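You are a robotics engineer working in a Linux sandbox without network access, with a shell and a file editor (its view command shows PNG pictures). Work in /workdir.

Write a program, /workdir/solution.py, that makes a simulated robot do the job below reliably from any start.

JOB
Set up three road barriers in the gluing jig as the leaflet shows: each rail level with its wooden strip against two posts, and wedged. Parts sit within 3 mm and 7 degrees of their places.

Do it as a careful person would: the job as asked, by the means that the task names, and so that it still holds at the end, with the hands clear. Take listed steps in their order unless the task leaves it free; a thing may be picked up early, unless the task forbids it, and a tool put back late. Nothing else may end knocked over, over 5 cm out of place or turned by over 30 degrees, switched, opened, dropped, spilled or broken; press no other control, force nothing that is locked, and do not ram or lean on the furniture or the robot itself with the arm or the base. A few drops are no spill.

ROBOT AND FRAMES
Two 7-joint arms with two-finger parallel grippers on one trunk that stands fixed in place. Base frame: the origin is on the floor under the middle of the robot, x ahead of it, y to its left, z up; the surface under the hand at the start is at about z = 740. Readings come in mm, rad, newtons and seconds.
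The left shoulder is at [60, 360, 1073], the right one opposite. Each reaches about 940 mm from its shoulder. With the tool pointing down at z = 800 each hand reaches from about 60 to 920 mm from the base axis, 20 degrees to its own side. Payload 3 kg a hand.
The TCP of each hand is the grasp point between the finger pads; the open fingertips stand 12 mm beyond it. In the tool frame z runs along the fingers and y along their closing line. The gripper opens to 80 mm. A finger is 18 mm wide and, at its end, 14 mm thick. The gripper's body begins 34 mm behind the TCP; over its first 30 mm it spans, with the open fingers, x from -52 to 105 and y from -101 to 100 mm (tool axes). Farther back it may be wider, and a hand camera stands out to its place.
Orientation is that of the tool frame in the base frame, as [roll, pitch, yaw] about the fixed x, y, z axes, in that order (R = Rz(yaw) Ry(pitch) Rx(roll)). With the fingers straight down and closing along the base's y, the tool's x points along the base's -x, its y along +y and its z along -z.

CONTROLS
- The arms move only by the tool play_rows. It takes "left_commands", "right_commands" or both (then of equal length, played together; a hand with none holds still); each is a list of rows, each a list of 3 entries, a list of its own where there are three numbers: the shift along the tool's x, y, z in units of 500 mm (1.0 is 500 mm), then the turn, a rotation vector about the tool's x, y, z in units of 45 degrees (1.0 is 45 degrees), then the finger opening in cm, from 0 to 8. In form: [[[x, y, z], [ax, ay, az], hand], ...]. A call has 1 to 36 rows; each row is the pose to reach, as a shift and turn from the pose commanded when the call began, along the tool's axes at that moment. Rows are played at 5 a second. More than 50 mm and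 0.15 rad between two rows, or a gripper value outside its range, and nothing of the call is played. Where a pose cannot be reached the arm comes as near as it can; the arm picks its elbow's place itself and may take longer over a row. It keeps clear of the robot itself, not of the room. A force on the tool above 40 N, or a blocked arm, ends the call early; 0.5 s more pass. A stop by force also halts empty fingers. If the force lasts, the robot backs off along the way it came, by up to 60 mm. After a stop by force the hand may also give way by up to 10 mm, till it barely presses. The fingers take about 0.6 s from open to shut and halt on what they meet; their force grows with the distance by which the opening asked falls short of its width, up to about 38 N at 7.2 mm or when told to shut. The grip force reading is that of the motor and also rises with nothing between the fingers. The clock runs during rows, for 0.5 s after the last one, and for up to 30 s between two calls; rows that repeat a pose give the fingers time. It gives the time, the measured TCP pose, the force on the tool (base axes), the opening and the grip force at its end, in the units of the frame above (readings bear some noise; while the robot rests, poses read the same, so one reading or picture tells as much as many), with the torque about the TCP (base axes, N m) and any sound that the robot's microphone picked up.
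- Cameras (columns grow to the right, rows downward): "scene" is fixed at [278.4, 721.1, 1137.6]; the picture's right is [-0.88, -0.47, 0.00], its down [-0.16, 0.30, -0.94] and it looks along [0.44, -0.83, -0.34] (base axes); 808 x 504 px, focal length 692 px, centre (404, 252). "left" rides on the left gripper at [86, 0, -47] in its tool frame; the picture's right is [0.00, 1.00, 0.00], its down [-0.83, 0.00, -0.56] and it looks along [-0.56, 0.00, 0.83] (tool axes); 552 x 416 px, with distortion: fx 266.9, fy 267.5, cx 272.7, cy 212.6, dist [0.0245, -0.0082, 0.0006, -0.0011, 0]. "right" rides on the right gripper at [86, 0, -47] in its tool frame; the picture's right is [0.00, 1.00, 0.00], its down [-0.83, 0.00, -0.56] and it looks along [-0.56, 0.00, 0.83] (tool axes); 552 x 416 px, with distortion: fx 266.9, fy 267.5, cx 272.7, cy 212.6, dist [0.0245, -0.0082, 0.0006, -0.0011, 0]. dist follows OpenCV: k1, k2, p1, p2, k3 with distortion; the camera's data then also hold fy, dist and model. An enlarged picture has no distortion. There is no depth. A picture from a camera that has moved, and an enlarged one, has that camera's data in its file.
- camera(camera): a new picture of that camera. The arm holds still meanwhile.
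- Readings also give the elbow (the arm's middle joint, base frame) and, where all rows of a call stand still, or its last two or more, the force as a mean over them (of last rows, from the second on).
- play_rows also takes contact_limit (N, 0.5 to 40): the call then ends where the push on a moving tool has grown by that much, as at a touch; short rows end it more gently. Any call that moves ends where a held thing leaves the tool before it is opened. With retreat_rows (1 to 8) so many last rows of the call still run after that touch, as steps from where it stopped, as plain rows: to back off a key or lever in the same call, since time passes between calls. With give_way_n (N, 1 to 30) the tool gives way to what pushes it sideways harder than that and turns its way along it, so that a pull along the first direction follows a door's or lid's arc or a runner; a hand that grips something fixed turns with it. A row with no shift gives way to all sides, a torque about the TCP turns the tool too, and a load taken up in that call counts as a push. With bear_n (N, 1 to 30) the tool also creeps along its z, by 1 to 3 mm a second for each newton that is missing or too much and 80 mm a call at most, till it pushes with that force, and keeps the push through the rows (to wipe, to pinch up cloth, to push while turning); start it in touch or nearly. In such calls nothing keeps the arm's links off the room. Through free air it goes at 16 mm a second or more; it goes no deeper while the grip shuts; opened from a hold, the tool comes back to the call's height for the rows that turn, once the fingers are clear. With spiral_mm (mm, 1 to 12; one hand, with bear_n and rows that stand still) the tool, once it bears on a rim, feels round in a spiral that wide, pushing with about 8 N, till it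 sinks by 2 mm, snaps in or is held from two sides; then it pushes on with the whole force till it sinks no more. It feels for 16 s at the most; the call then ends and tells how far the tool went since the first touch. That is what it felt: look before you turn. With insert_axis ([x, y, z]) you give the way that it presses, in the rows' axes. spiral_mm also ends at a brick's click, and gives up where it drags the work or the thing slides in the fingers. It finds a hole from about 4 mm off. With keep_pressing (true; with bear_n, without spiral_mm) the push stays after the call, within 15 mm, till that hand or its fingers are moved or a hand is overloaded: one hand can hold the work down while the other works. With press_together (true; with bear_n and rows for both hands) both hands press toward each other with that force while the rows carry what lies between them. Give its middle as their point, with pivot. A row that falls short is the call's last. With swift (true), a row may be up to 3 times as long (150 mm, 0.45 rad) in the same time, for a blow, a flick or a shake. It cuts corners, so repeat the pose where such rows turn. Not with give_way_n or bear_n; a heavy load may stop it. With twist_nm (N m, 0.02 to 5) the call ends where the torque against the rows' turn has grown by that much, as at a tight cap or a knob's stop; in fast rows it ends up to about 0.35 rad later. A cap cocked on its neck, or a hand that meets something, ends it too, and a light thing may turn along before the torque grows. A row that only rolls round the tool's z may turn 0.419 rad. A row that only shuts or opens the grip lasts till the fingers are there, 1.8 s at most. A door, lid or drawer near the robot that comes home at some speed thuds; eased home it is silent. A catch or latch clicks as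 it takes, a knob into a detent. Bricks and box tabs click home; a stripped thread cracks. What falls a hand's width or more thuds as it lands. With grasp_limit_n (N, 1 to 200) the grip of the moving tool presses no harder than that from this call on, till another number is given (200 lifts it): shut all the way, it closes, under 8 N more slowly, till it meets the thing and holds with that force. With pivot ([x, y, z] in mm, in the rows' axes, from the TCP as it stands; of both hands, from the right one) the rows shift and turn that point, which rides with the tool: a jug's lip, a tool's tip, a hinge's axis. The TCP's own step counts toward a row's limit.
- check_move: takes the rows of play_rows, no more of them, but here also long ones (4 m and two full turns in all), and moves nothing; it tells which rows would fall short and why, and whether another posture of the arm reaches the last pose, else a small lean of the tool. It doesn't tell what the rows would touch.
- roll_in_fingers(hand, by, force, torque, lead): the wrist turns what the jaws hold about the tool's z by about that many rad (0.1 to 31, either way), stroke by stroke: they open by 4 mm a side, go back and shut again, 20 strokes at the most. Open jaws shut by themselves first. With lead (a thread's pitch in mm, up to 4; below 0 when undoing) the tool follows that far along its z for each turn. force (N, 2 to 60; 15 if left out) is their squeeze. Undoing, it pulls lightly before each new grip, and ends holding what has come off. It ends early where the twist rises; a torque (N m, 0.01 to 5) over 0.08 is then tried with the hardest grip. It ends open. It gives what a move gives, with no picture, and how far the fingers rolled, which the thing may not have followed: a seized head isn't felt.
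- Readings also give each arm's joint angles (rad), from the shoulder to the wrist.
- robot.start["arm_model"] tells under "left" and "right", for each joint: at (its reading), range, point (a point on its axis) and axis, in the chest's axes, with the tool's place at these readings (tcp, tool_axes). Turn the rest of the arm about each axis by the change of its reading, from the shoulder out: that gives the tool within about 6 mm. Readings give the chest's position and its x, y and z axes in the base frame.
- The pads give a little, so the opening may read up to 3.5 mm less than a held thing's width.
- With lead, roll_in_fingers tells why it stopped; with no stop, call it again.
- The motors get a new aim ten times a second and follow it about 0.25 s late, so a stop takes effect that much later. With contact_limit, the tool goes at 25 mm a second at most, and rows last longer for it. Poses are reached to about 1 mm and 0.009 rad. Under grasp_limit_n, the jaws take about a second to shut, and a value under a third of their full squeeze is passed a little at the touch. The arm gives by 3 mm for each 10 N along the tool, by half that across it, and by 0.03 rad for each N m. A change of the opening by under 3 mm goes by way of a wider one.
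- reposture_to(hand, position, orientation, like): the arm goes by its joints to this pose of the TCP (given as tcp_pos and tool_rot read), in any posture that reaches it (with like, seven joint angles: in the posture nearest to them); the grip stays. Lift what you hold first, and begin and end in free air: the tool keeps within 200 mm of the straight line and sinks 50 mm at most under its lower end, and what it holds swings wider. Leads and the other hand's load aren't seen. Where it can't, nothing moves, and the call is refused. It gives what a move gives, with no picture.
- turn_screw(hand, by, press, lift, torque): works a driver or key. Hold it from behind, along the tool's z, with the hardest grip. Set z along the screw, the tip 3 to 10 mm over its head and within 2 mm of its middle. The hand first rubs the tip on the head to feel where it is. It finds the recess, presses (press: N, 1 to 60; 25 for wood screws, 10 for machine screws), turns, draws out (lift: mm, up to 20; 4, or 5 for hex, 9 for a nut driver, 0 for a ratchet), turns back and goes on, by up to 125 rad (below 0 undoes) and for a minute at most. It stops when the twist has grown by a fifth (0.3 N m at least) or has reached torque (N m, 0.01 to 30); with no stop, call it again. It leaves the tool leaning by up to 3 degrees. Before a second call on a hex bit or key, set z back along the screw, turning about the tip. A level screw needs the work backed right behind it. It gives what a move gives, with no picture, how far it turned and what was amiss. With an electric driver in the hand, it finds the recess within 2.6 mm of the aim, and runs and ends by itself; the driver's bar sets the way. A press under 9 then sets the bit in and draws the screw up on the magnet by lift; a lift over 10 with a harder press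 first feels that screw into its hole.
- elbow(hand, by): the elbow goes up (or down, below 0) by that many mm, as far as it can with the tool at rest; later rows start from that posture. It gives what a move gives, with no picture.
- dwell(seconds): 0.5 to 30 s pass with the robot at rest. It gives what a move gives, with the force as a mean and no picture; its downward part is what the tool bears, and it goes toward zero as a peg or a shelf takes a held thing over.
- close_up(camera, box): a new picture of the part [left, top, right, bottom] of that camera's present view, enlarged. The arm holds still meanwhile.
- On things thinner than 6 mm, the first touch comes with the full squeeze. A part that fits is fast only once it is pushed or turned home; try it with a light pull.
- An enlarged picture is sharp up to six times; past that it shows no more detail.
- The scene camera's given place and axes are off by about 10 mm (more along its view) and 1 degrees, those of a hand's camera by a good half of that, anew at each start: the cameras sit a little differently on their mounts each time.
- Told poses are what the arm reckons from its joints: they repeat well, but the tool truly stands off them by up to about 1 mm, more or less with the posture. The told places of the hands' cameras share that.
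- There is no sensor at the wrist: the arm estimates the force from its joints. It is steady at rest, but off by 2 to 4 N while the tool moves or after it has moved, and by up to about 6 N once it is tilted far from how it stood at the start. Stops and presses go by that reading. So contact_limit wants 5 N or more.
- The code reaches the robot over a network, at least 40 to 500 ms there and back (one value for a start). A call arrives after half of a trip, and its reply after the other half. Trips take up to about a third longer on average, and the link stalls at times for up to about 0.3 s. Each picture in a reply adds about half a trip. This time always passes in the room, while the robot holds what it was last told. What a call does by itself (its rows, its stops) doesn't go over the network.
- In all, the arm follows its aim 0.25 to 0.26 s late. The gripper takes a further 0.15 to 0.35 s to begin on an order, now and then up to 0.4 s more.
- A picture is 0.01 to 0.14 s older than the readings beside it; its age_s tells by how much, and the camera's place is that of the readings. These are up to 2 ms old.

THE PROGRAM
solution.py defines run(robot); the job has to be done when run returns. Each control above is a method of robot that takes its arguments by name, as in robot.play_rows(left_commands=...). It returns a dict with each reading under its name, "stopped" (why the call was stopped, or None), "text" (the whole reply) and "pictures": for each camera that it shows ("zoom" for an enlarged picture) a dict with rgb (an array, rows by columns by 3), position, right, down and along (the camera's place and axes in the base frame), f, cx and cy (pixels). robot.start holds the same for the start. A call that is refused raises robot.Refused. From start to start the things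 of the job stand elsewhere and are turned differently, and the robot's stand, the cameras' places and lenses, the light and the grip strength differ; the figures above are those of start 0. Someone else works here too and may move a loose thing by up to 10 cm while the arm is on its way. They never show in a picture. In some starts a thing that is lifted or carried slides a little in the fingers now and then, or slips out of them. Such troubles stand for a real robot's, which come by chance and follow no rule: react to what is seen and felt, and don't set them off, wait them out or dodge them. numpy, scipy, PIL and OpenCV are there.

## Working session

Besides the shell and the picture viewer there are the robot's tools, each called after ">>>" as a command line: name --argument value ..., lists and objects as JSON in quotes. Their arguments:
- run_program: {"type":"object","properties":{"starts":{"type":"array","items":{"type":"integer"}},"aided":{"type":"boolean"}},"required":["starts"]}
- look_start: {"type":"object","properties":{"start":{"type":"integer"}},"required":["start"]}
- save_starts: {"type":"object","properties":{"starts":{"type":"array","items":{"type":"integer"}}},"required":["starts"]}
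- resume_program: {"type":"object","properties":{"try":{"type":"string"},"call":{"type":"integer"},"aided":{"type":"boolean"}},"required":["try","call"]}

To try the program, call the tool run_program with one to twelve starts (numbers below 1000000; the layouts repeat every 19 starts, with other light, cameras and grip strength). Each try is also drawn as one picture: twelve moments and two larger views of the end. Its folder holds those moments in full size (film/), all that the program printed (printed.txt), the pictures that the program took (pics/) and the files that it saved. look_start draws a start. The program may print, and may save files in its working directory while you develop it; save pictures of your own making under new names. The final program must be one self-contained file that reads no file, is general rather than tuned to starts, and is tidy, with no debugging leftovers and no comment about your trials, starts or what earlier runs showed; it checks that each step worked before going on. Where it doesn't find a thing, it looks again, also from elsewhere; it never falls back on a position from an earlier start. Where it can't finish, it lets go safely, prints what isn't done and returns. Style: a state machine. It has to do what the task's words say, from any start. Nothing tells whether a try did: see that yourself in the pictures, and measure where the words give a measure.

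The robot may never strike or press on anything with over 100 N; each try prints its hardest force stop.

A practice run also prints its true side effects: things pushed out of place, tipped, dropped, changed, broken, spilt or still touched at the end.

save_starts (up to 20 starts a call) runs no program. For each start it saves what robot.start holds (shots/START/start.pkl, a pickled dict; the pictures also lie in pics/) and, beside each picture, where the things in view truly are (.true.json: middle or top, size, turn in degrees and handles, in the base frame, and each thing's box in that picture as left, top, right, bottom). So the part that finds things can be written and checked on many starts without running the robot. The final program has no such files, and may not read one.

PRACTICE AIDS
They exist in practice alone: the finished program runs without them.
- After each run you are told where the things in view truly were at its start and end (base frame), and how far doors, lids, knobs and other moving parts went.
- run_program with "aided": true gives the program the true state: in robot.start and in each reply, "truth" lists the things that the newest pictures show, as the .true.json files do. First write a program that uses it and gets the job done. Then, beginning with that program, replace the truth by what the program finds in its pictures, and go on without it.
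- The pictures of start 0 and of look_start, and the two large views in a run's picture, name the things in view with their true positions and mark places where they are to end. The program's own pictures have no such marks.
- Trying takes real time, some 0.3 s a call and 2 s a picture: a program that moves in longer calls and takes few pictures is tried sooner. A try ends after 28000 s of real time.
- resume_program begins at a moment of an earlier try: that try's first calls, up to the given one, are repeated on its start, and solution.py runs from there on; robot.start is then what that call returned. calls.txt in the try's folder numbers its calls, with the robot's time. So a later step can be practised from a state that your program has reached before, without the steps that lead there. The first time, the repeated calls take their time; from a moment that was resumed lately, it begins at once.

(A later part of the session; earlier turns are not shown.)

```bash
cd /workdir; cat src/e_rig.py src/f_bench.py
```

```text
class Rig:
    """The robot's controls and cameras, in terms of poses."""

    CAMERA = pose(np.array([[0, -0.8269, -0.56235], [1, 0, 0], [0, -0.56235, 0.8269]]), (85.65, 0, -47.75))

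    def __init__(self, robot):
        self.robot, self.readings = robot, dict(robot.start)
        chest = np.array(robot.start["chest position"])
        self.chains = {hand: Chain(robot.start["arm_model"][hand], chest, SIDE[hand]) for hand in HANDS}
        self.aims = {hand: self.reading(hand) for hand in HANDS}
        self.openings = {hand: OPEN for hand in HANDS}
        self.mounts = {hand: np.eye(4) for hand in HANDS}
        self.casts, self.lenses = {}, {}

    def reading(self, hand):
        return pose(Rotation.from_euler("xyz", self.readings[hand + "_tool_rot"]).as_matrix(),
                    self.readings[hand + "_tcp_pos"])

    def width(self, hand):
        return self.readings[hand + "_grip_width"]

    def force(self, hand):
        return np.array(self.readings[hand + "_force"])

    def fingers(self, hand, tool):
        return [Thing("finger", tool @ pose(about(EZ, turn)) @ shift(y=self.width(hand) / 2), FINGER)
                for turn in (0, 180)]

    def gripper(self, hand):
        return [Thing("gripper", self.aims[hand], GRIPPER)] + self.fingers(hand, self.aims[hand])

    def _learn(self, hand, tool, share):
        """Draws the record of the commanded pose toward a reading, unless the tool is being pushed."""
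        if np.linalg.norm(self.force(hand)) < 3.5:
            error = inverse(self.aims[hand]) @ tool
            self.aims[hand] = self.aims[hand] @ pose(spin(share * rotvec(error[:3, :3])), share * error[:3, 3])

    def play(self, hand, path, **options):
        """Plays a list of poses; tells whether the robot stopped before the end."""
        for first in range(0, len(path), 20):
            poses = [self.aims[hand]] + list(path[first:first + 20])
            steps = [inverse(poses[0]) @ goal for goal in poses[1:]]
            rows = [[(step[:3, 3] / 500).tolist(), (np.degrees(rotvec(step[:3, :3])) / 45).tolist(),
                     float(self.openings[hand]) / 10] for step in steps]
            try:
                self.readings.update(self.robot.play_rows(**{hand + "_commands": rows}, **options))
            except self.robot.Refused as refusal:
                raise Trouble(f"a move was refused: {refusal}")
            tool = self.reading(hand)
            if self.readings["stopped"]:
                way = [a @ pose(spin(share * rotvec(a[:3, :3].T @ b[:3, :3])), share * (inverse(a) @ b)[:3, 3])
                       for a, b in zip(poses, poses[1:]) for share in np.linspace(0, 1, 40)]
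                nearest = min(way, key=lambda frame: sum(apart(frame, tool)))
                self.aims[hand] = nearest if max(apart(nearest, tool)) < 3 else tool
                return True
            if max(apart(poses[-1], tool)) > 3 + 0.4 * np.linalg.norm(self.force(hand)):
                self.aims[hand] = tool
                raise Trouble(f"the {hand} arm fell short of its aim")
            self.aims[hand] = poses[-1]
            self._learn(hand, tool, 0.15)
        return False

    def line(self, hand, goal, step=25.0):
        return self.chains[hand].between(self.aims[hand], goal, step)

    def move(self, hand, path):
        if self.play(hand, path + path[-1:]):
            raise Trouble(f"the {hand} arm was stopped: {self.readings['stopped']}")

    def feel(self, hand, goals, limit):
        """Goes slowly by way of these poses; tells whether it touched something."""
        legs = zip([self.aims[hand]] + goals, goals)
        path = [frame for leg in legs for frame in self.chains[hand].between(*leg, 10.0, 3.0)]
        return self.play(hand, path, contact_limit=limit)

    def grip(self, hand, opening):
        self.openings[hand] = min(opening, OPEN)
        self.play(hand, [self.aims[hand]] * 4)

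    def _view(self, hand, picture):
        tool = camera_pose(picture) @ inverse(self.CAMERA)
        self._learn(hand, tool, 0.25)
        view = View(picture, hand, self.mounts[hand], self.casts[hand],
                    self.fingers(hand, tool) + self.gripper(OTHER[hand]))
        view.tool = tool
        return view

    def look(self, hand):
        picture = self.robot.camera(camera=hand)["pictures"][hand]
        if hand not in self.casts:
            self.casts[hand] = colour_cast(np.asarray(picture["rgb"], np.uint8))
        view = self._view(hand, picture)
        self.lenses[hand] = view.f, view.centre, view.size
        return view

    def zoom(self, hand, points, margin=10.0):
        """An enlarged picture of these points, with a margin in mm."""
        f, centre, size = self.lenses[hand]
        seen = carry(inverse(self.aims[hand] @ self.CAMERA @ self.mounts[hand]), points)
        depth = np.maximum(seen[:, 2:], 10)
        low = np.clip((centre + f * (seen[:, :2] - margin) / depth).min(0), 0, size)
        high = np.clip((centre + f * (seen[:, :2] + margin) / depth).max(0), 0, size)
        half = size / 2 * max(((high - low) / size).max(), 1 / 6)
        middle = np.clip((low + high) / 2, half, size - half)
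        box = np.r_[middle - half, middle + half].round().tolist()
        return self._view(hand, self.robot.close_up(camera=hand, box=box)["pictures"]["zoom"])

    def raise_elbow(self, hand):
        """Brings back up an elbow that the arm has let sink."""
        chain = self.chains[hand]
        wanted = chain.forward(chain.solve(self.aims[hand])[0])[2][0, 3, 2] - self.readings[hand + "_elbow"][2]
        if wanted > 60:
            try:
                self.readings.update(self.robot.elbow(hand=hand, by=float(min(wanted, 300))))
            except self.robot.Refused:
                pass


def camera_station(eye, yaw, pitch):
    """The tool pose that puts the hand camera at a place, looking pitch degrees ahead of straight down."""
    rot = about(EZ, yaw) @ about(EY, 34.2 - pitch) @ DOWN
    return pose(rot, np.asarray(eye, float) - rot @ Rig.CAMERA[:3, 3])


def camera_aimed(target, distance, yaw, pitch):
    return camera_station(target + distance * about(EZ, yaw) @ about(EY, -pitch) @ EZ, yaw, pitch)


def solve_mounts(sightings, jig):
    """The cameras' true mounts and the jig's pose that agree best with all pictures of jaws and jig."""
    terms = []
    for view, thing in sightings:
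        points, normals, weights = measure(thing, view, 0.8)
        errors = ((carry(thing.frame, points) - view.eye) * normals).sum(1)
        weights = weights / (1 + (errors / 0.25) ** 2)
        weights = np.sqrt(weights / max(weights.sum(), 30)) * (4 if thing.kind == "jaws" else 1)
        terms.append((view, thing.kind, points, normals @ view.frame[:3, :3] * weights[:, None]))

    def unpack(values):
        mounts = {hand: pose(spin(six[3:] / 300), six[:3]) for hand, six in zip(HANDS, values[:12].reshape(2, 6))}
        return mounts, jig.frame @ pose(spin(EZ * values[15] / 100), values[12:15])

    def errors(values):
        mounts, frame = unpack(values)
        return np.concatenate([0.02 * values] + [
            (carry(inverse(view.told @ mounts[view.hand]) @ (frame if kind == "jig" else view.tool), points)
             * normals).sum(1) for view, kind, points, normals in terms])

    return unpack(least_squares(errors, np.zeros(16)).x)


# ---------------------------------------------------------------- what is known of the bench

NEEDED = {"post": 6, "rail": 3, "wedge": 3}
SURE, LIKELY = 0.68, 0.5
UPRIGHT = np.eye(3)
LYING = {"post": [about(EY, 103.5), about(EX, 112)],
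         "rail": [about(EY, 90), about(EY, -90)],
         "wedge": [about(EY, 90), about(EY, -84), about(EX, 90), about(EX, -90)]}


def tilt(frame):
    return np.degrees(np.arccos(np.clip(frame[2, 2], -1, 1)))


def leaning(angles, directions):
    return [about(about(EZ, direction) @ EX, angle) for angle in angles for direction in directions]


class Bench:
    """The fixtures, the parts and the cloths, as last seen."""

    def __init__(self):
        self.table = 740.0
        self.fixtures, self.parts, self.cloth = {}, [], np.zeros((0, 3))
        self.failed_grasps = []

    @property
    def jig(self):
        return self.fixtures["jig"]

    def things(self, without=None):
        return [thing for thing in list(self.fixtures.values()) + self.parts if thing is not without]

    def goal(self, place):
        return self.jig.frame @ PLACES[place][1]

    def place_of(self, part):
        """The place in the jig in which a part sits well, if any."""
        for place, (kind, _) in enumerate(PLACES):
            if kind == part.kind:
                distance, angle = miss(kind, part.frame, self.goal(place))
                if distance < 2.2 and angle < (1.2 if kind == "rail" else 4.5):
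                    return place
        return None

    def loose(self):
        return [part for part in self.parts if self.place_of(part) is None]

    def empty_places(self):
        return sorted(set(range(len(PLACES))) - {self.place_of(part) for part in self.parts})

    def missing(self):
        return [kind for kind, count in NEEDED.items() if sum(part.kind == kind for part in self.parts) < count]

    def floor(self, points):
        """The points brought down to the table or board under them."""
        points = np.array(points, float)
        points[:, 2] = self.table
        for name, top in (("post board", BOARD_TOP), ("rail board", BOARD_TOP), ("jig", JIG_TOP)):
            if name in self.fixtures:
                board = self.fixtures[name]
                over = (np.abs(carry(inverse(board.frame), points)) < board.shape.high)[:, :2].all(1)
                points[over, 2] = self.table + top
        return points

    def seats(self, kind):
        """The poses that holders give to a part of this kind."""
        frames = [self.goal(place) for place in range(len(PLACES)) if PLACES[place][0] == kind]
        for name, held, frame in HOLDERS:
            if held == kind and name in self.fixtures:
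                frames.append(self.fixtures[name].frame @ frame)
        if kind == "rail":
            frames += [frame @ pose(about(EZ, 180)) for frame in frames]
        return [Thing(kind, frame) for frame in frames]

    def has_room_for(self, thing, without=None):
        """Whether a thing could truly be there: on the bench, and not inside another."""
        skin = thing.skin[::3]
        return -4 < thing.bottom - self.table < 75 and not any(
            (other.gaps(skin) < (0.5 if other.kind in NEEDED or other.kind == "sample" else -2.5)).mean() > 0.25
            for other in self.things(without)
            if np.linalg.norm(other.middle - thing.middle) < other.shape.radius + thing.shape.radius)

    def find_fixture(self, name, views, centre, reach, angles, slack):
        """Searches a part of the table for a board or the leaflet; gives it, or None."""
        spots = grid(np.r_[centre[:2], self.table], (*reach, 0), slack * 1.5)
        guesses = []
        for rough in sweep(name, views, yaws([UPRIGHT], angles), spots, slack, True, 3):
            spots = grid(np.r_[rough.middle[:2], self.table], (slack * 2, slack * 2, 0), slack / 2)
            guesses += sweep(name, views, yaws([rough.frame[:3, :3]], range(-6, 7, 2)), spots, slack / 2, True, 1)
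        for guess in guesses:
            guess.frame[2, 3] = self.table
        return best_fit(guesses, views, (slack, 3, 1.5), FLAT, self.things(self.fixtures.get(name)))

    def carve_cloth(self, views):
        """Keeps as an obstacle all space that shows cloth in several views and bare bench in none."""
        cells = grid(np.array([700, 0, self.table + 84]), (420, 720, 80), 8.0)
        votes = np.zeros(len(cells))
        for view in views:
            cloth = cv2.morphologyEx((view.colours["cloth"] > 127).astype(np.uint8), cv2.MORPH_OPEN, np.ones((3, 3)))
            cloth = cv2.dilate(cv2.morphologyEx(cloth, cv2.MORPH_CLOSE, np.ones((11, 11))), np.ones((3, 3)))
            hidden = view.outline(view.blockers, 8) | view.outline(self.parts + self.soft_things())
            vote = np.where(cloth > 0, 1, np.where(hidden > 0, 0, -100))
            pixels = view.project(cells)
            inside = view.covers(pixels)
            votes[inside] += vote[tuple(pixels[inside].round().astype(int).T[::-1])]
        self.cloth = cells[votes >= 3]

    def soft_things(self):
        return [self.fixtures["leaflet"]] if "leaflet" in self.fixtures else []

    def blobs(self, view, colour):
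        """Patches of a colour that nothing known accounts for, each as points on the bench, largest first."""
        known = [thing for thing in self.things() if "wood" not in thing.shape.materials]
        cloth = cv2.morphologyEx((view.colours["cloth"] > 127).astype(np.uint8), cv2.MORPH_OPEN, np.ones((7, 7)))
        taken = view.outline(known, 3) | view.outline(view.blockers, 6) | cv2.dilate(cloth, np.ones((5, 5)))
        mask = ((view.colours[colour] > 190) & (taken == 0)).astype(np.uint8)
        count, labels = cv2.connectedComponents(cv2.dilate(mask, np.ones((5, 5))))
        found = []
        for label in range(1, count):
            points = view.ground(np.argwhere((labels == label) & (mask > 0))[:, ::-1],
                                 self.table + (28 if colour == "red" else 12))
            middle = points.mean(0)
            area = len(points) / view.scale(middle) ** 2
            if 60 < area < 9000 and 260 < middle[0] < 980 and abs(middle[1]) < 680:
                found.append((area, points))
        return [points for _, points in sorted(found, key=lambda pair: -pair[0])]

    def recognise(self, kind, views, patch, without=None, thorough=False):
        """The part of this kind that best explains a patch, and its merit; likely poses are tried first."""
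        others, centre = self.things(without), patch.mean(0)
        if kind == "rail":
            run = heading(np.linalg.eigh(np.cov(patch[:, :2].T))[1][:, 1])
            axes = about(EZ, run).T
            spare = np.clip((230 - np.ptp(patch @ axes[0])) / 2, 25, 90)
            spots = grid(centre, (spare, 22, 0), 2.0, axes)
            angles = [run + side + nudge for side in (-90, 90) for nudge in (-3, -1.5, 0, 1.5, 3)]
            rounds = [yaws([UPRIGHT] + LYING[kind], angles),
                      yaws([about(EY, roll) for roll in (-65, -35, 35, 65)], angles)]
        else:
            spots = grid(centre, (36, 36, 0), 3.0)
            angles = range(0, 360, 12)
            upright = yaws([UPRIGHT], angles[:15] if kind == "post" else angles)
            rounds = [upright, yaws(LYING[kind], angles), yaws(leaning((14,), range(0, 360, 60)), angles)]
            if thorough:
                rounds.append(yaws(leaning(range(35, 180, 24), range(0, 360, 30)), angles[::2]))
        spots, best = self.floor(spots), (None, 0.0)
        for turns in [None] + rounds:
            if turns is None:
                guesses = [seat for seat in self.seats(kind) if seat.gaps(patch[::5]).min() < 15]
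            else:
                guesses = sweep(kind, views, turns, spots, 1.8, True, 5)
            for guess in guesses:
                found = self.refit(guess, views, (1.5, 1, 0.6) if turns is None else (4, 2, 1, 0.6), others)
                if found[1] > best[1] and self.has_room_for(found[0], without):
                    best = found
            if best[1] > SURE:
                break
        return self.either_way(best, views, others)

    def refit(self, guess, views, reaches, others):
        """Fits a part freely and, where it nearly rests flat, resting flat; gives the better with its merit."""
        free, merit = best_fit([guess], views, reaches, FREE, others)
        found = [(free, merit - 0.08)]
        ups = [twin[2, :3] for rest in [UPRIGHT] + LYING[guess.kind] for twin in alike(guess.kind, pose(rest))]
        up = max((free.frame[:3, :3] @ up for up in ups), key=lambda up: up[2])
        if up[2] > (0.8 if guess.kind == "rail" else 0.98):
            flat = free.at(turned(free.frame, spin(unit(cross(up, EZ)) * np.arccos(min(up[2], 1))), free.middle))
            ray, seats = flat.middle - views[-1].eye, self.seats(guess.kind)
            levels = {round(seat.bottom - self.table, 1) for seat in seats} | {0.0, BOARD_TOP, JIG_TOP}
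            for level in levels:
                drop = flat.bottom - self.table - level
                low = flat.at(shift(*ray * drop / max(-ray[2], 10)) @ flat.frame)
                borne = abs(self.floor([low.middle])[0, 2] - low.bottom) < 1 or any(
                    np.linalg.norm(seat.middle - low.middle) < 5 for seat in seats)
                if abs(drop) < 14 and borne:
                    low, low_merit = best_fit([low], views, (1.5, 0.8), FLAT, others)
                    if not any((other.gaps(low.skin[::7]) < -2).mean() > 0.02 for other in others):
                        found.append((low, low_merit + 0.04))
        return max(found, key=lambda pair: pair[1])

    def either_way(self, found, views, others):
        """A wedge looks much the same after half a turn about its length; gives the better of the two."""
        part = found[0]
        if part is None or part.kind != "wedge":
            return found
        flipped = part.at(part.frame @ turned(np.eye(4), about(EY, -6) @ about(EZ, 180), np.array([-5.6, 0, 26])))
        return max(found, self.refit(flipped, views, (2, 1, 0.6), others), key=lambda pair: pair[1])
```

```bash
cd /workdir; cat src/g_plan.py
```

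```text
# ---------------------------------------------------------------- grips and plans

PAD_MIDDLE, FINGERTIP = 3.5, 12.2
HOVER, CARRY_HEIGHT = 65.0, 82.0

# frame: the tool in the part's frame; firm: good enough to set the part into the jig.
Grip = namedtuple("Grip", "frame width cost firm")
# goal: the part's next pose; place: its place in the jig, or None on the table; taker: the other hand's grip.
Plan = namedtuple("Plan", "cost part hand grip opening goal place taker")


def grips(closing, approach, pad, tilts, width, cost, firm):
    """Grips with the pads' middle at a point of the part, tilted about the closing line."""
    found = []
    for angle, y in itertools.product(tilts, (closing, -closing)):
        z = about(closing, angle) @ approach
        frame = pose(np.array([cross(y, z), y, z]).T, np.array(pad) - PAD_MIDDLE * z)
        found.append(Grip(frame, width, cost, firm))
    return found


def post_grips():
    tilts = [0] + [side * angle for angle in (10, 20, 30, 45, 60, 75, 90, 105) for side in (-1, 1)]
    found = [grips(EX, -EZ, (0, 0, z), tilts, 22.5, cost, True) for z, cost in ((26, 1), (30, 0), (35, 4), (39, 12))]
    found += [grips(EY, -EZ, (x, 0, z), tilts, 11.3, 15, False) for x in (-10, 10) for z in (24, 32)]
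    found += [grips(axis, -EZ, side * 6 * cross(axis, EZ) + 3 * EZ, range(-180, 180, 15), 39.0, 20, False)
              for axis in (EX, EY) for side in (-1, 1)]
    return sum(found, [])


def wedge_grips():
    found = [grips(EY, -EZ, (x, 0, z), range(-30, 31, 10), 24.0, cost, True)
             for x, z, cost in ((-7, 45, 0), (-7, 49, 1), (-7, 53, 8))]
    for z, cost in ((46, 2), (36, 2), (24, 6), (10, 10)):
        found.append(grips(EY, -EZ, (-4.2 - z / 19, 0, z), range(-180, 180, 10), 24.0, cost, False))
        found += [grips(EY, -EZ, (side * 5.5 - 4.2 - z / 19, 0, z), range(-180, 180, 10), 24.0, cost + 4, False)
                  for side in (-1, 1)]
        found.append(grips(about(EY, -3) @ EX, about(EY, -3) @ -EZ, (-4.2 - z / 19, 0, z),
                           range(-180, 180, 15), 9.0 + z / 9.5, cost + 12, False))
    return sum(found, [])


def rail_grips():
    """Across the thickness to set it in; by the fingertips across the width to lift it where it lies flat."""
    found = [grips(EX, -up * EZ, (0, side * y, up * z), range(-30, 31, 10), 6.6, cost, True)
             for y in (0, 22, 34, 45) for side in {y > 0 and -1 or 1, 1} for up in (-1, 1)
             for z, cost in ((1.5, 0), (6.5, 8))]
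    for y, side, roll, (depth, cost) in itertools.product((-75, -55, -38, -20, 20, 38, 55, 75), (-1, 1),
                                                          range(-12, 13, 6), ((1.5, 10), (4.0, 4), (7.0, 0))):
        closing, approach = about(EY, roll) @ EZ, side * about(EY, roll) @ EX
        pad = (-1.3, y, 0) + (depth + PAD_MIDDLE - FINGERTIP) * approach
        found.append(grips(closing, approach, pad, [0], 21.0, cost + abs(roll) / 3 + abs(y) / 8, False))
    # The camera should see the rail's nearer end.
    return [grip._replace(cost=grip.cost + 12 * (grip.frame[1, 3] * grip.frame[1, 0] < 25)) for grip in sum(found, [])]


GRIPS = {"post": post_grips(), "rail": rail_grips(), "wedge": wedge_grips()}


def backed(tool, distance=HOVER):
    return tool @ shift(z=-distance)


def meeting_pose(hand, lean, height):
    """Where a hand holds a rail out for the other one."""
    return tool_pose((470, 35 * SIDE[hand], height), -90 * SIDE[hand], (0, lean, 0))


class Space:
    """Everything that one hand must keep clear of, as points."""

    def __init__(self, bench, chain, without=None, extra=()):
        points = np.vstack([thing.skin for thing in bench.things(without) + list(extra)])
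        slack = np.r_[np.zeros(len(points)), np.full(len(bench.cloth), 8.0)]
        points = np.vstack([points, bench.cloth])
        order = np.argsort(points[:, 2])
        self.points, self.slack = points[order], slack[order]
        self.heights, self.table, self.chain = self.points[:, 2].copy(), bench.table, chain
        self.tree = cKDTree(np.vstack([self.points[::7], [(0, 0, 0)]]))

    def gap(self, thing):
        """The room around a thing, up to 20 mm."""
        corners = carry(thing.frame, thing.shape.corners)
        low, high = corners.min(0) - 20, corners.max(0) + 20
        first = np.searchsorted(self.heights, low[2])
        x, y = self.points[first:, :2].T
        near = first + np.flatnonzero((x > low[0]) & (x < high[0]) & (y > low[1]) & (y < high[1]))
        gap = min(20.0, corners[:, 2].min() - self.table)
        return min(gap, (thing.gaps(self.points[near]) + self.slack[near]).min()) if len(near) else gap

    def finger_gap(self, tool, opening):
        return min(self.gap(Thing("finger", tool @ pose(about(EZ, turn)) @ shift(y=opening / 2), FINGER))
                   for turn in (0, 180))

    def body_gap(self, tool):
        return self.gap(Thing("gripper", tool, GRIPPER))

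    def strain(self, tools):
        """For each tool pose, how awkward it is for the arm; infinite where it is out of reach."""
        tools = np.asarray(tools).reshape(-1, 4, 4)
        strain, down = np.full(len(tools), np.inf), tools[:, 2, 2] < -0.35
        if down.any():
            joints, reached = self.chain.solve(tools[down])
            forearm = self.chain.forearm(joints)
            reached &= np.minimum(self.tree.query(forearm, distance_upper_bound=80)[0],
                                  forearm[..., 2] - self.table).min(1) > 70
            strain[down] = np.where(reached, 30 * np.maximum(0.95 - joints[:, 3], 0) + 0.6 * joints[:, 6] ** 2
                                    + 6 * np.arccos(np.clip(-tools[down, 2, 2], -1, 1)), np.inf)
        return strain

    def crowding(self, tool, width, spares):
        """How tight it is around the gripper at a pose (infinite if it won't go), and the best opening."""
        body = self.body_gap(tool)
        options = [(np.inf, width)]
        for spare in spares if body > 1.5 else ():
            gap = self.finger_gap(tool, width + 2 * spare)
            if gap > 0.25:
                options.append((1.5 * max(10 - body, 0) + 4 * max(3 - gap, 0) + max(5 - spare, 0), width + 2 * spare))
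                if gap > 3:
                    break
        return min(options)

    def route(self, start, goal, opening, load=None):
        """A list of poses from start to goal that is in reach and clear; load is a thing in the tool's frame."""
        def room(tool):
            gap = min(self.body_gap(tool), self.finger_gap(tool, opening))
            return min(gap, self.gap(load.at(tool @ load.frame))) if load else gap

        wanted, best = min(11.0, room(start) - 1, room(goal) - 1), (min(1.0, room(start) - 1), None)
        for rise, inward in ((None, 0), (0, 0), (60, 0), (60, 1), (150, 0), (150, 1), (-100, 1)):
            stops = [start, goal]
            if rise is not None:
                height = np.clip(max(start[2, 3], goal[2, 3]) + rise, self.table + 100, self.table + 340)
                stops[1:1] = [shift(inward * (520 - end[0, 3]), 0, height - end[2, 3]) @ end for end in stops]
            path = [tool for leg in zip(stops, stops[1:]) for tool in self.chain.between(*leg, 28.0)]
            if np.isfinite(self.strain(path[min(2, len(path) - 1):])).all():
                gap = min(map(room, path))
                if gap >= wanted:
                    return path
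                best = max(best, (gap, path), key=lambda pair: pair[0])
        if best[1] is None:
            raise Trouble("no clear way for the arm")
        return best[1]


class Planner:
    """Finds the ways in which one part can be taken and brought nearer to a place in the jig."""

    def __init__(self, rig, bench, part, parks):
        self.bench, self.part, self.grips = bench, part, GRIPS[part.kind]
        self.spaces = {hand: Space(bench, rig.chains[hand], part, [Thing("gripper", parks[OTHER[hand]], GRIPPER)])
                       for hand in HANDS}
        self.known = {}

    def holds(self, hand, frame, choices, taking):
        """The grips with which a hand can take (or leave) the part at a pose: (cost, grip, opening), best first."""
        if not choices:
            return []
        space, tools = self.spaces[hand], frame @ np.array([grip.frame for grip in choices])
        strains = space.strain(np.concatenate([tools, backed(tools), shift(z=CARRY_HEIGHT) @ tools]))
        found = []
        for grip, tool, strain in zip(choices, tools, strains.reshape(3, -1).max(0)):
            if np.isfinite(strain):
                key = hand, taking, tool.tobytes()
                    self.known[key] = space.crowding(tool, grip.width, (7, 4, 2.2) if taking else (3.2, 1.8))
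                crowding, opening = self.known[key]
                failed = sum(sum(apart(tool, tried)) < 12 for tried in self.bench.failed_grasps) if taking else 0
                if np.isfinite(crowding):
                    found.append((grip.cost / 2 + strain + crowding + 12 * failed, grip, opening))
        return sorted(found, key=lambda option: option[0])

    def direct(self, place, frame=None):
        """One hand takes the part and sets it in."""
        frame, plans = self.part.frame if frame is None else frame, []
        for hand in HANDS:
            takes = self.holds(hand, frame, [grip for grip in self.grips if grip.firm], True)
            for goal in alike(self.part.kind, self.bench.goal(place)):
                leaves = {id(grip): cost for cost, grip, _ in self.holds(hand, goal, [t[1] for t in takes], False)}
                plans += [Plan(cost + leaves[id(grip)], self.part, hand, grip, opening, goal, place, None)
                          for cost, grip, opening in takes if id(grip) in leaves]
        return cheapest(plans)

    def handed_over(self, place, frame=None):
        """One hand lifts a flat rail by its edges; the other takes it by its faces and sets it in."""
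        if self.part.kind != "rail":
            return None
        frame, plans = self.part.frame if frame is None else frame, []
        for hand in HANDS:
            takes = self.holds(hand, frame, [grip for grip in self.grips if not grip.firm], True)
            for goal in alike("rail", self.bench.goal(place)) if takes else ():
                for more, taker, _ in self.holds(OTHER[hand], goal, [g for g in self.grips if g.firm], False)[:12]:
                    plans += itertools.islice(
                        (Plan(30 + cost + more, self.part, hand, grip, opening, goal, place, taker)
                         for cost, grip, opening in takes if self.meeting(hand, grip.frame, taker) is not None), 1)
        return cheapest(plans)

    def meeting(self, hand, hold, taker):
        """The pose in which a hand can offer the rail for the other hand's grip, or None."""
        between = inverse(hold) @ taker.frame
        if between[0, 3] > -68 or between[0, 0] > 0 or GRIPPER.gaps(carry(between, GRIPPER.skin)).min(1).min() < 4:
            return None
        for height, lean in itertools.product((115, 160), (45, -45)):
            tool = meeting_pose(hand, lean, self.bench.table + height)
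            needs = ((hand, tool), (OTHER[hand], tool @ between), (OTHER[hand], tool @ between @ shift(60, 0, -45)))
            if all(np.isfinite(self.spaces[who].strain(frame)[0]) and self.spaces[who].body_gap(frame) > 12
                   for who, frame in needs):
                return tool
        return None

    def table_spots(self):
        """Bare spots of the table that both hands reach, the handiest first."""
        spots = self.bench.floor(grid(np.array([500.0, 20, 0]), (120, 240, 0), 30.0))
        room = self.spaces["left"].tree.query(spots)[0]
        order = np.argsort(np.linalg.norm(spots[:, :2] - (520, 20), axis=1) + 4 * np.maximum(85 - room, 0))
        return [spots[k] for k in order if spots[k, 2] == self.bench.table and room[k] > 40]

    def table_poses(self, turns):
        spots, poses = self.table_spots(), []
        for spot, turn in itertools.product(spots[:1] + spots[7:22:7], turns):
            thing = self.part.at(pose(turn, spot - turn @ self.part.shape.middle))
            thing = thing.at(shift(z=self.bench.table - thing.bottom) @ thing.frame)
            if self.spaces["left"].tree.query(thing.skin[::5])[0].min() > 22:
                poses.append(thing.frame)
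        return poses

    def resting_turns(self):
        """Ways to leave the part on the table, the most useful first."""
        rests = [[UPRIGHT], LYING[self.part.kind]]
        if self.part.kind == "post":
            rests[1:1] = [leaning([angle], range(0, 360, 90)) for angle in (15, 30)]
        if self.part.kind == "rail":
            rests.reverse()
        return [yaws(turns, (0, 180, 30, -30, 150, -150, 60, -60, 120, -120, 90, -90)) for turns in rests]

    def onto_table(self, takes, rounds, useful=lambda frame: True):
        """The best way to put the part on the table with one of these grips; takes are by hand."""
        for turns in rounds:
            plans = []
            for rank, goal in enumerate(self.table_poses(turns)):
                if plans and rank % len(turns) == 0:
                    break
                for hand, options in takes.items():
                    leaves = {id(grip): cost
                              for cost, grip, _ in self.holds(hand, goal, [t[1] for t in options], False)}
                    plans += [Plan(35 + cost + leaves[id(grip)], self.part, hand, grip, opening, goal, None, None)
                              for cost, grip, opening in options if id(grip) in leaves]
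            plans = {id(plan.goal): plan for plan in sorted(plans, key=lambda plan: -plan.cost)}.values()
            for plan in sorted(plans, key=lambda plan: plan.cost)[:6]:
                if useful(plan.goal):
                    return plan
        return None

    def all_takes(self):
        most = 10 if tilt(self.part.frame) < 25 else 200
        return {hand: self.holds(hand, self.part.frame, self.grips, True)[:most] for hand in HANDS}

    def relayed(self, place):
        """The part goes onto the table first, to be stood up or to be taken again by the other hand."""
        def useful(frame):
            if self.part.kind != "rail" and tilt(frame) > 5:
                return tilt(frame) < tilt(self.part.frame) - 25
            return bool(self.direct(place, frame) or self.handed_over(place, frame))

        return self.onto_table(self.all_takes(), self.resting_turns(), useful)

    def set_aside(self):
        """The part goes to a bare spot of the table, in whatever way it can."""
        return self.onto_table(self.all_takes(), self.resting_turns())


def cheapest(plans):
    return min((plan for plan in plans if plan), key=lambda plan: plan.cost, default=None)
```

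```bash
cd /workdir; cat src/h_job.py
```

```text
# ---------------------------------------------------------------- the state machine

STEADY = np.diag([0.4, 0.4, 0.4, 3e4, 3e4, 3e4])
# The way into each place as (x, z) offsets in the jig's frame: two stops to look, then the last stretch.
WAYS_IN = {"post": [(0, 36), (0, 10), (0, -1.5)],
           "rail": [(-1.2, 40), (-1.2, 20), (-1.0, 12), (0, 6), (0, -1.5)],
           "wedge": [(-1.8, 44), (-1.2, 26), (-1.0, 14), (-0.4, -2.5)]}
MOST_TROUBLES, MOST_MOVES = 30, 70


class Job:
    """Each state is a method that returns the next state."""

    def __init__(self, robot):
        self.rig, self.bench = Rig(robot), Bench()
        self.parks = {hand: camera_station((370, 390 * SIDE[hand], 1040), -50 * SIDE[hand], 44) for hand in HANDS}
        self.wide_views, self.calibrated = [], False
        self.plan = self.hand = self.load = self.last_seen = None
        self.fix, self.troubles, self.moves = np.eye(4), 0, 0

    def run(self):
        state = self.calibrate
        while state:
            try:
                state = state()
            except Trouble as trouble:
                print(f"Trouble in {state.__name__}: {trouble}")
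                self.troubles += 1
                state = self.recover if self.troubles < MOST_TROUBLES else self.finish

    # ------------------------------------------------------------ moving

    def space(self, hand):
        return Space(self.bench, self.rig.chains[hand], None, self.rig.gripper(OTHER[hand]))

    def go(self, hand, goal):
        if max(apart(self.rig.aims[hand], goal)) > 1.5:
            load = self.load if hand == self.hand else None
            opening = max(self.rig.width(hand), self.rig.openings[hand])
            self.rig.move(hand, self.space(hand).route(self.rig.aims[hand], goal, opening, load))

    def park(self, hand):
        if max(apart(self.rig.aims[hand], self.parks[hand])) > 5:
            self.go(hand, self.parks[hand])
            self.rig.raise_elbow(hand)

    def visit(self, hand, station):
        """Brings a hand to a place to look from, or a little short of it; tells whether it could."""
        self.park(OTHER[hand])
        space = self.space(hand)
        for tool in (shift(x=-back) @ station for back in (0, 40, 80, 120)):
            if np.isfinite(space.strain(tool)[0]) and space.body_gap(tool) > 15:
                self.go(hand, tool)
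                return True
        return False

    def carried(self, tool):
        """The tool pose, raised till the held part clears everything on the bench."""
        return shift(z=self.bench.table + CARRY_HEIGHT - self.load.at(tool @ self.load.frame).bottom) @ tool

    def check_grip(self):
        if self.rig.width(self.hand) < 2.0:
            raise Trouble(f"the {self.load.kind} is no longer in the fingers")

    def let_go(self):
        """Opens the fingers a little, draws them off the part and opens them wide."""
        rig, hand = self.rig, self.hand
        width = rig.width(hand) + 1.5
        opening = self.space(hand).crowding(rig.aims[hand], width, (3.2, 1.8))[1]
        rig.grip(hand, max(opening, width + 2.5))
        self.load = None
        if rig.feel(hand, [backed(rig.aims[hand], 30)], 12):
            raise Trouble("the open fingers caught on something")
        rig.move(hand, rig.line(hand, shift(z=35) @ rig.aims[hand]))
        rig.grip(hand, OPEN)

    # ------------------------------------------------------------ looking

    def register(self, view, others=()):
        """Corrects a view's pose by the jig that it shows; gives the correction, or None."""
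        jig = self.bench.jig
        seen, merit = best_fit([jig], [view], (3, 1.5, 0.8), STEADY, self.bench.parts + list(others))
        if merit < 0.35:
            return None
        fix = jig.frame @ inverse(seen.frame)
        view.frame, view.tool = fix @ view.frame, fix @ view.tool
        view.blockers = [thing.at(fix @ thing.frame) for thing in view.blockers[:2]] + view.blockers[2:]
        return fix

    def recheck(self, hand, part):
        """Looks closely at a known part and updates it; forgets it if it is no longer there."""
        bench = self.bench
        view, others = self.rig.zoom(hand, part.box, 14), bench.things(part)
        if judge(part, [view], others)[1] < 0.3:
            return True
        seen, merit = bench.refit(part, [view], (3, 1.5, 0.8), others)
        if merit < SURE:
            seen, merit = max((seen, merit), bench.recognise(part.kind, [view], part.skin, part), key=lambda p: p[1])
        if merit < LIKELY - 0.1:
            bench.parts.remove(part)
            return False
        views = (part.views[-2:] if miss(part.kind, seen.frame, part.frame)[0] < 4 else []) + [view]
        if len(views) > 1:
            both, merit = bench.either_way(bench.refit(seen, views, (1.5, 0.8), others), views, others)
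            if merit > LIKELY - 0.1:
                seen = fit(both, [view], (1.5, 0.8), STEADY * np.diag([1, 1, 100, 100, 100, 1]), others)
        part.frame, part.views = seen.frame, views
        return True

    def scan(self, hand, thorough=False):
        """Checks the known parts under a hand's camera and makes out new ones."""
        bench, view = self.bench, self.rig.look(hand)
        for part in bench.loose():
            if view.scale(part.middle) > 0.6 and view.open_to(part.skin[::20]).mean() > 0.8:
                self.recheck(hand, part)
        for colour in ("blue", "red", "dark"):
            tried = []
            while len(tried) < 14:
                patch = next((points for points in bench.blobs(view, colour)
                              if all(np.linalg.norm(points.mean(0) - old) > 8 for old in tried)), None)
                if patch is None:
                    break
                tried.append(patch.mean(0))
                length = np.linalg.norm(np.ptp(patch, axis=0))
                kinds = {"blue": ["rail"] * (length > 50).item(), "red": ["wedge"],
                         "dark": ["rail"] * (length > 90).item() + ["post"] * (length < 190).item()}[colour]
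                self.make_out(hand, patch, [kind for kind in kinds if kind in bench.missing()], thorough)
        return view

    def make_out(self, hand, patch, kinds, thorough):
        if kinds:
            view = self.rig.zoom(hand, patch, 32)
            part, merit = max((self.bench.recognise(kind, [view], patch, None, thorough) for kind in kinds),
                              key=lambda pair: pair[1])
            if merit > LIKELY and judge(part, [view], self.bench.things())[1] > 0.5:
                part.views = [view]
                self.bench.parts.append(part)

    def measure_load(self, views):
        """Finds how the held part sits in the fingers; the first view is that of its own hand."""
        tool, others = views[0].tool, self.bench.things()
        expected = self.load.at(tool @ self.load.frame)
        axes = np.kron(np.eye(2), tool[:3, :3])
        pinched = axes @ np.diag([0.02, 0.5, 0.02, 1000, 5, 1000]) @ axes.T
        seen, merit = best_fit([expected], views, (2.5, 1.2, 0.6), pinched, others)
        if merit < SURE:
            step = 2 if expected.kind == "rail" else 5
            turns = [about(tool[:3, 1], angle) @ expected.frame[:3, :3] for angle in range(-10 * step, 11 * step, step)]
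            guesses = sweep(expected.kind, views, turns, grid(expected.middle, (20, 0, 20), 1.5, tool[:3, :3].T), 1.0)
            seen, merit = best_fit([seen] + guesses, views, (2, 1, 0.6), pinched, others)
        if merit < 0.3:
            raise Trouble(f"the {expected.kind} is not seen in the fingers")
        self.load, self.last_seen = seen.at(inverse(tool) @ seen.frame), seen.middle
        return seen

    def measure_at_jig(self, goal):
        """Measures the held part against the jig; gives its pose."""
        self.check_grip()
        rig, hand = self.rig, self.hand
        held = self.load.at(self.fix @ rig.aims[hand] @ self.load.frame)
        both = np.vstack([held.box, held.at(goal).box])
        views = [rig.zoom(hand, both, 25)]
        fix = self.register(views[0], [held])
        if fix is None:
            self.calibrated = False
            raise Trouble("the jig is not where it was")
        self.fix = fix
        if held.kind == "rail":
            view = rig.zoom(OTHER[hand], both, 20)
            if self.register(view, [held]) is not None:
                views.append(view)
        return self.measure_load(views)

    # ------------------------------------------------------------ states

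    def calibrate(self):
        """Finds the jig, and from it and the fingers how each camera sits on its mount."""
        rig, bench = self.rig, self.bench
        sightings, self.wide_views = [], []
        for hand in HANDS:
            rig.openings[hand] = OPEN
            self.park(hand)
            sightings += self.sight_jaws(hand)
        for ahead in (520, 420, 620):
            for hand in HANDS:
                self.go(hand, camera_station((ahead, 190 * SIDE[hand], bench.table + 350), 0, 26))
                self.wide_views.append(rig.look(hand))
            jig, merit = max((bench.find_fixture("jig", [view], (680, -40), (200, 260), range(-24, 25, 8), 7)
                              for view in self.wide_views[-2:]), key=lambda pair: pair[1])
            seen = [self.sight_jig(hand, jig) for hand in HANDS]
            if any(seen):
                break
        else:
            raise Trouble("the jig is not in sight")
        sightings += sum(seen, [])
        jig = sightings[-1][1]
        bench.fixtures["jig"] = jig = jig.at(pose(about(EZ, heading(jig.frame[:, 0])),
                                                  (*jig.frame[:2, 3], bench.table)))
        for hand in HANDS:
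            side = SIDE[hand]
            for yaw, pitch in ((-10, 42), (-45, 54), (-88, 36), (-60, 18)):
                if self.visit(hand, camera_aimed(jig.middle + (-40, 45 * side, 0), 300, yaw * side, pitch)):
                    sightings += self.sight_jig(hand, jig)
        if any(sum(view.hand == hand for view, _ in sightings) < 4 for hand in HANDS):
            raise Trouble("too few good pictures of the jig")
        rig.mounts, jig.frame = solve_mounts(sightings, jig)
        bench.table, self.calibrated = jig.frame[2, 3], True
        for view in self.wide_views:
            view.frame = view.told @ rig.mounts[view.hand]
        return self.find_fixtures

    def sight_jaws(self, hand):
        view = self.rig.look(hand)
        jaws = Thing("jaws", view.tool)
        spots = grid(jaws.middle, (16, 16, 28), 2.0, view.frame[:3, :3].T)
        seen = fit(sweep("jaws", [view.without_blockers()], [view.tool[:3, :3]], spots, 1.5)[0], [view],
                   (2.5, 1.5, 1), UNTURNED)
        self.rig.mounts[hand] = inverse(view.told) @ jaws.frame @ inverse(seen.frame) @ view.frame
        views = [self.rig.zoom(hand, carry(jaws.frame, solid.corners), 7).without_blockers()
                 for solid in jaws.shape.solids[::2]]
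        seen, merit = best_fit([jaws], views, (1.5, 1, 0.5))
        if merit < 0.3:
            self.rig.mounts[hand] = np.eye(4)
            raise Trouble(f"the {hand} camera does not show its fingers")
        self.wide_views.append(self.rig.look(hand))
        return [(view, seen) for view in views]

    def sight_jig(self, hand, jig):
        view = self.rig.zoom(hand, jig.box, 15)
        turns = yaws([jig.frame[:3, :3]], (-3, -1.5, 0, 1.5, 3))
        guesses = sweep("jig", [view], turns, grid(jig.middle, (24, 24, 6), 3.0), 2.5, False, 2)
        seen, merit = best_fit(guesses, [view], (4, 2.5, 1.5, 0.8), FREE, self.bench.parts)
        return [(view, seen)] if merit > 0.45 else []

    def find_fixtures(self):
        """Finds the two boards, the sample, the leaflet and the cloths."""
        bench = self.bench
        for name, centre, reach in (("post board", (0, 300, 0), (120, 120)), ("rail board", (0, -300, 0), (120, 120)),
                                    ("leaflet", (300, 0, 0), (130, 220))):
            thing, merit = bench.find_fixture(name, self.wide_views[2:], carry(bench.jig.frame, centre), reach,
                                              range(-30, 31, 6), 6)
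            if merit > 0.2:
                bench.fixtures[name] = thing
        if "rail board" in bench.fixtures:
            guess = Thing("sample", bench.fixtures["rail board"].frame @ shift(78, 0, BOARD_TOP))
            guesses = sweep("sample", self.wide_views[-1:], [guess.frame[:3, :3]], grid(guess.middle, (16, 30, 0), 2), 2)
            bench.fixtures["sample"] = best_fit([guess] + guesses, self.wide_views, (3, 1.5), FLAT)[0]
        bench.parts = []
        self.look_over_jig()
        return self.survey

    def stations(self, spots):
        """Places to look down from, given by their offsets from the jig."""
        for hand in HANDS:
            for x, y in spots:
                eye = self.bench.jig.frame[:3, 3] + (x, y * SIDE[hand], 330)
                yield hand, camera_station(eye, 0, 20)

    def survey(self):
        """Looks over the bench, from more and more places, till every part is found."""
        rounds = [((-70, 370), (-200, 200)), ((-20, 170), (-250, 420), (-260, 0)),
                  ((20, 300), (-110, 40), (-120, 520), (-330, 220))]
        for number, spots in enumerate(rounds):
            for hand, station in self.stations(spots):
                if (number == 0 or self.bench.missing()) and self.visit(hand, station):
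                    self.wide_views = self.wide_views[-15:] + [self.scan(hand, number == 2)]
        for name, thing in self.bench.fixtures.items():
            if name != "jig":
                thing.frame = fit(thing, self.wide_views, (3, 1.5), FLAT, self.bench.things(thing)).frame
        self.bench.carve_cloth(self.wide_views)
        return self.choose

    def search(self):
        """Looks for a lost part around where it was last seen."""
        spot = np.r_[self.last_seen[:2], self.bench.table]
        hands = sorted(HANDS, key=lambda hand: -SIDE[hand] * spot[1])
        for (yaw, pitch), hand in itertools.product(((0, 22), (-50, 30)), hands):
            if self.bench.missing() and self.visit(hand, camera_aimed(spot, 310, yaw * SIDE[hand], pitch)):
                self.scan(hand, yaw != 0)
        return self.survey if self.bench.missing() else self.choose

    def choose(self):
        """Picks the next move, in the leaflet's order: posts, then rails, then wedges."""
        bench, empty = self.bench, self.bench.empty_places()
        self.moves += 1
        if not empty:
            return self.inspect
        if self.moves > MOST_MOVES:
            return self.finish
        place, kind = empty[0], PLACES[empty[0]][0]
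        planners = [Planner(self.rig, bench, part, self.parks) for part in bench.loose()]
        fitting = [planner for planner in planners if planner.part.kind == kind]
        on_jig = [planner for planner in planners if bench.jig.gaps(planner.part.skin - 6 * EZ).min() < -2]
        self.plan = (self.best_plan([planner for planner in on_jig if planner in fitting], place)
                     or cheapest(planner.set_aside() for planner in on_jig)
                     or self.best_plan(fitting, place)
                     or self.make_room(planners, fitting))
        if self.plan is None:
            bench.parts = [part for part in bench.parts if bench.place_of(part) is not None]
            self.last_seen, self.troubles = None, self.troubles + MOST_TROUBLES // 4
            raise Trouble(f"no {kind} can be brought to its place")
        return self.fetch

    def best_plan(self, planners, place):
        plan = cheapest(planner.direct(place) for planner in planners)
        for way, worth in ((Planner.handed_over, 40), (Planner.relayed, 55 if PLACES[place][0] != "rail" else 150)):
            for planner in sorted(planners, key=lambda planner: tilt(planner.part.frame)):
                just_moved = self.plan and np.linalg.norm(planner.part.frame[:3, 3] - self.plan.goal[:3, 3]) < 10
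                if plan is None or plan.cost > worth and not just_moved:
                    plan = cheapest([plan, way(planner, place)])
        return plan

    def make_room(self, planners, wanted):
        """Moves a wanted part out of a tight spot, or else the part that stands nearest to one."""
        def crowd(planner):
            return min((other.part.gaps(planner.part.skin).min() for other in wanted), default=np.inf)

        plans = (planner.set_aside() for planner in sorted(planners, key=crowd) if crowd(planner) < 90)
        return next(filter(None, plans), None)

    def fetch(self):
        """Looks at the chosen part once more from above it, grips it and lifts it."""
        rig, plan = self.rig, self.plan
        hand, part, grip = plan.hand, plan.part, plan.grip
        self.hand, self.last_seen, self.fix, planned = hand, part.middle, np.eye(4), part.frame
        self.park(OTHER[hand])
        self.go(hand, backed(part.frame @ grip.frame))
        if not self.recheck(hand, part):
            return self.search
        part.frame = min(alike(part.kind, part.frame), key=lambda twin: apart(twin, planned)[1])
        if max(miss(part.kind, part.frame, planned)) > 3.5:
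            return self.choose
        tool = part.frame @ grip.frame
        self.bench.failed_grasps.append(tool)
        rig.grip(hand, plan.opening)
        by_the_tips = part.kind == "rail" and not grip.firm
        touched = rig.feel(hand, [backed(tool, 40), backed(tool, -3.0 * by_the_tips)], 6.5)
        if touched and (inverse(tool) @ rig.aims[hand])[2, 3] < -2.5:
            raise Trouble(f"the fingers met something above the {part.kind}")
        rig.grip(hand, 0)
        if not -4.5 < rig.width(hand) - grip.width < 2.5:
            raise Trouble(f"the fingers did not close on the {part.kind}")
        self.bench.parts.remove(part)
        self.load = part.at(inverse(rig.aims[hand]) @ part.frame)
        self.load.frame[1, 3] = inverse(grip.frame)[1, 3]
        if rig.feel(hand, [shift(z=26) @ rig.aims[hand]], 12):
            raise Trouble(f"the {part.kind} did not come free")
        rig.move(hand, rig.line(hand, self.carried(rig.aims[hand])))
        self.check_grip()
        self.bench.failed_grasps.pop()
        return self.hand_over if plan.taker else self.set_down if plan.place is None else self.set_in

    def hand_over(self):
        """Holds the rail out; the other hand takes it by its faces."""
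        rig, giver, taker, grip = self.rig, self.hand, OTHER[self.hand], self.plan.taker
        planner = Planner(rig, self.bench, self.load, self.parks)
        self.go(giver, planner.meeting(giver, self.plan.grip.frame, grip))
        views = []
        for hands in ([giver], [giver, taker]):
            self.check_grip()
            box = carry(rig.aims[giver], self.load.box)
            views = [rig.zoom(hand, box) for hand in hands]
            rail = self.measure_load(views)
            between = inverse(rig.aims[giver]) @ rail.frame @ grip.frame
            crowding = 5 - GRIPPER.gaps(carry(between, GRIPPER.skin)).min()
            if crowding > 22:
                raise Trouble("the rail has slid too far to be handed over")
            tool = rail.frame @ shift(y=np.sign(grip.frame[1, 0]) * max(crowding, 0)) @ grip.frame
            if taker not in hands:
                self.go(taker, tool @ shift(60, 0, -45))
                rig.move(taker, rig.line(taker, tool @ shift(10, 0, -35)))
        rig.grip(taker, 24)
        if rig.feel(taker, [backed(tool, 28), tool], 8):
            raise Trouble("the taking hand met something")
        rig.grip(taker, 0)
        if not 2.0 < rig.width(taker) < 10:
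            raise Trouble("the taking hand missed the rail")
        self.hand, self.load = taker, rail.at(inverse(tool) @ rail.frame)
        rig.grip(giver, 40)
        rig.move(giver, rig.line(giver, rig.aims[giver] @ shift(5, 0, -25)))
        rig.openings[giver] = OPEN
        rig.move(giver, rig.line(giver, rig.aims[giver] @ shift(110, 0, -30)))
        self.park(giver)
        return self.set_in

    def set_down(self):
        """Puts the held part on the table and looks how it has come to rest."""
        rig, hand, goal = self.rig, self.hand, self.plan.goal
        self.go(hand, self.carried(goal @ inverse(self.load.frame)))
        for height in (12, -2):
            self.check_grip()
            self.measure_load([rig.zoom(hand, carry(rig.aims[hand], self.load.box), 14)])
            tool = goal @ inverse(self.load.frame)
            if rig.feel(hand, [shift(z=z) @ tool for z in (height + 12, height)], 5.5):
                break
        part = self.load.at(rig.aims[hand] @ self.load.frame)
        self.let_go()
        self.bench.parts.append(part)
        return self.choose if self.recheck(hand, part) else self.search

    def set_in(self):
        """Lines the held part up with its place by sight and lowers it in by touch."""
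        rig, hand, goal, kind = self.rig, self.hand, self.plan.goal, self.load.kind
        offsets = [shift(*self.bench.jig.frame[:3, :3] @ (x, 0, z)) for x, z in WAYS_IN[kind]]

        def tool(offset):
            return inverse(self.fix) @ offset @ goal @ inverse(self.load.frame)

        self.go(hand, self.carried(tool(offsets[0])))
        self.measure_at_jig(goal)
        for _ in range(4):
            space, home = self.space(hand), goal @ inverse(self.load.frame)
            if min(space.body_gap(home), space.finger_gap(home, rig.width(hand) + 4)) < -0.5:
                raise Trouble(f"the {kind} has slid too far in the fingers")
            rig.feel(hand, [tool(offset) for offset in offsets[:2]], 7)
            distance, angle = miss(kind, self.measure_at_jig(goal).frame, offsets[1] @ goal)
            if distance < 2.5 and angle < 2.5:
                rig.feel(hand, [tool(offset) for offset in offsets[1:]], 10)
                part = self.measure_at_jig(goal)
                if self.bench.place_of(part) == self.plan.place:
                    self.let_go()
                    self.bench.parts.append(part)
                    return self.verify
            rig.feel(hand, [shift(z=tool(offsets[0])[2, 3] - rig.aims[hand][2, 3]) @ rig.aims[hand]], 15)
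            self.measure_at_jig(goal)
        raise Trouble(f"the {kind} does not go into its place")

    def verify(self):
        """Checks that the part stayed in its place when the fingers left it."""
        part = self.bench.parts[-1]
        view = self.rig.zoom(self.hand, part.box, 30)
        self.register(view)
        seen, merit = best_fit([part.at(self.plan.goal)], [view], (2, 1, 0.6), STEADY / 10, self.bench.things(part))
        part.frame, part.views = seen.frame, [view]
        if merit < 0.35:
            self.bench.parts.remove(part)
            raise Trouble(f"the {part.kind} did not stay in its place")
        return self.choose

    def look_over_jig(self):
        """Finds anew, from two sides, which places of the jig are filled."""
        bench, views = self.bench, []
        for hand in HANDS:
            if self.visit(hand, camera_aimed(bench.jig.middle, 300, -35 * SIDE[hand], 30)):
                views.append(self.rig.zoom(hand, bench.jig.box))
                self.register(views[-1])
        before, bench.parts = bench.things(), bench.loose()
        for place, (kind, _) in enumerate(PLACES):
            others = [thing for thing in before if bench.place_of(thing) != place]
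            part, merit = best_fit([Thing(kind, bench.goal(place))], views, (2, 1, 0.6), STEADY / 10, others)
            if merit > 0.4 and bench.has_room_for(part):
                bench.parts.append(part)

    def inspect(self):
        self.look_over_jig()
        self.last_seen = self.bench.jig.middle
        return self.search if self.bench.empty_places() else self.finish

    def recover(self):
        """Gets the hands free and clear, then goes on from what can be seen."""
        rig = self.rig
        if self.load and rig.width(self.hand) < 2.0:
            self.load, self.last_seen = None, rig.aims[self.hand][:3, 3]
        self.withdraw()
        if self.load:
            return self.put_away
        if not self.calibrated:
            return self.calibrate
        return self.survey if self.last_seen is None else self.search

    def withdraw(self):
        rig = self.rig
        for hand in sorted(HANDS, key=lambda hand: hand == self.hand):
            empty = not (self.load and hand == self.hand)
            if empty and rig.openings[hand] == 0:
                rig.grip(hand, rig.width(hand) + 8)
            if empty and apart(*rig.aims.values())[0] < 150:
                rig.feel(hand, [backed(rig.aims[hand], 30), rig.aims[hand] @ shift(110, 0, -50)], 15)
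            elif empty and rig.aims[hand][2, 3] < self.bench.table + 80:
                rig.feel(hand, [backed(rig.aims[hand], 30)], 15)
            rise = self.bench.table + 125 - rig.aims[hand][2, 3]
            if rise > 0:
                rig.feel(hand, [shift(z=rise) @ rig.aims[hand]], 15)
            if empty and rig.openings[hand] < OPEN:
                rig.grip(hand, OPEN)

    def put_away(self):
        """Plans to leave the held part on the table, so that it can be gripped afresh."""
        self.park(OTHER[self.hand])
        grip = Grip(inverse(self.load.frame), self.rig.width(self.hand), 0, False)
        planner = Planner(self.rig, self.bench, self.load, self.parks)
        self.plan = planner.onto_table({self.hand: [(0, grip, 0)]}, planner.resting_turns())
        return self.set_down

    def finish(self):
        """Takes the hands clear and tells what is not done."""
        for step in (self.withdraw, lambda: self.park("left"), lambda: self.park("right")):
            try:
                step()
            except Trouble as trouble:
                print(f"Trouble while taking the hands clear: {trouble}")
        empty = self.bench.empty_places() if self.calibrated else range(len(PLACES))
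        for kind in NEEDED:
            count = sum(PLACES[place][0] == kind for place in empty)
            if count:
                print(f"Not done: {count} of {NEEDED[kind]} {kind}s are not in place.")
        if not empty:
            print("All three barriers are set up and wedged.")


def run(robot):
    Job(robot).run()
```

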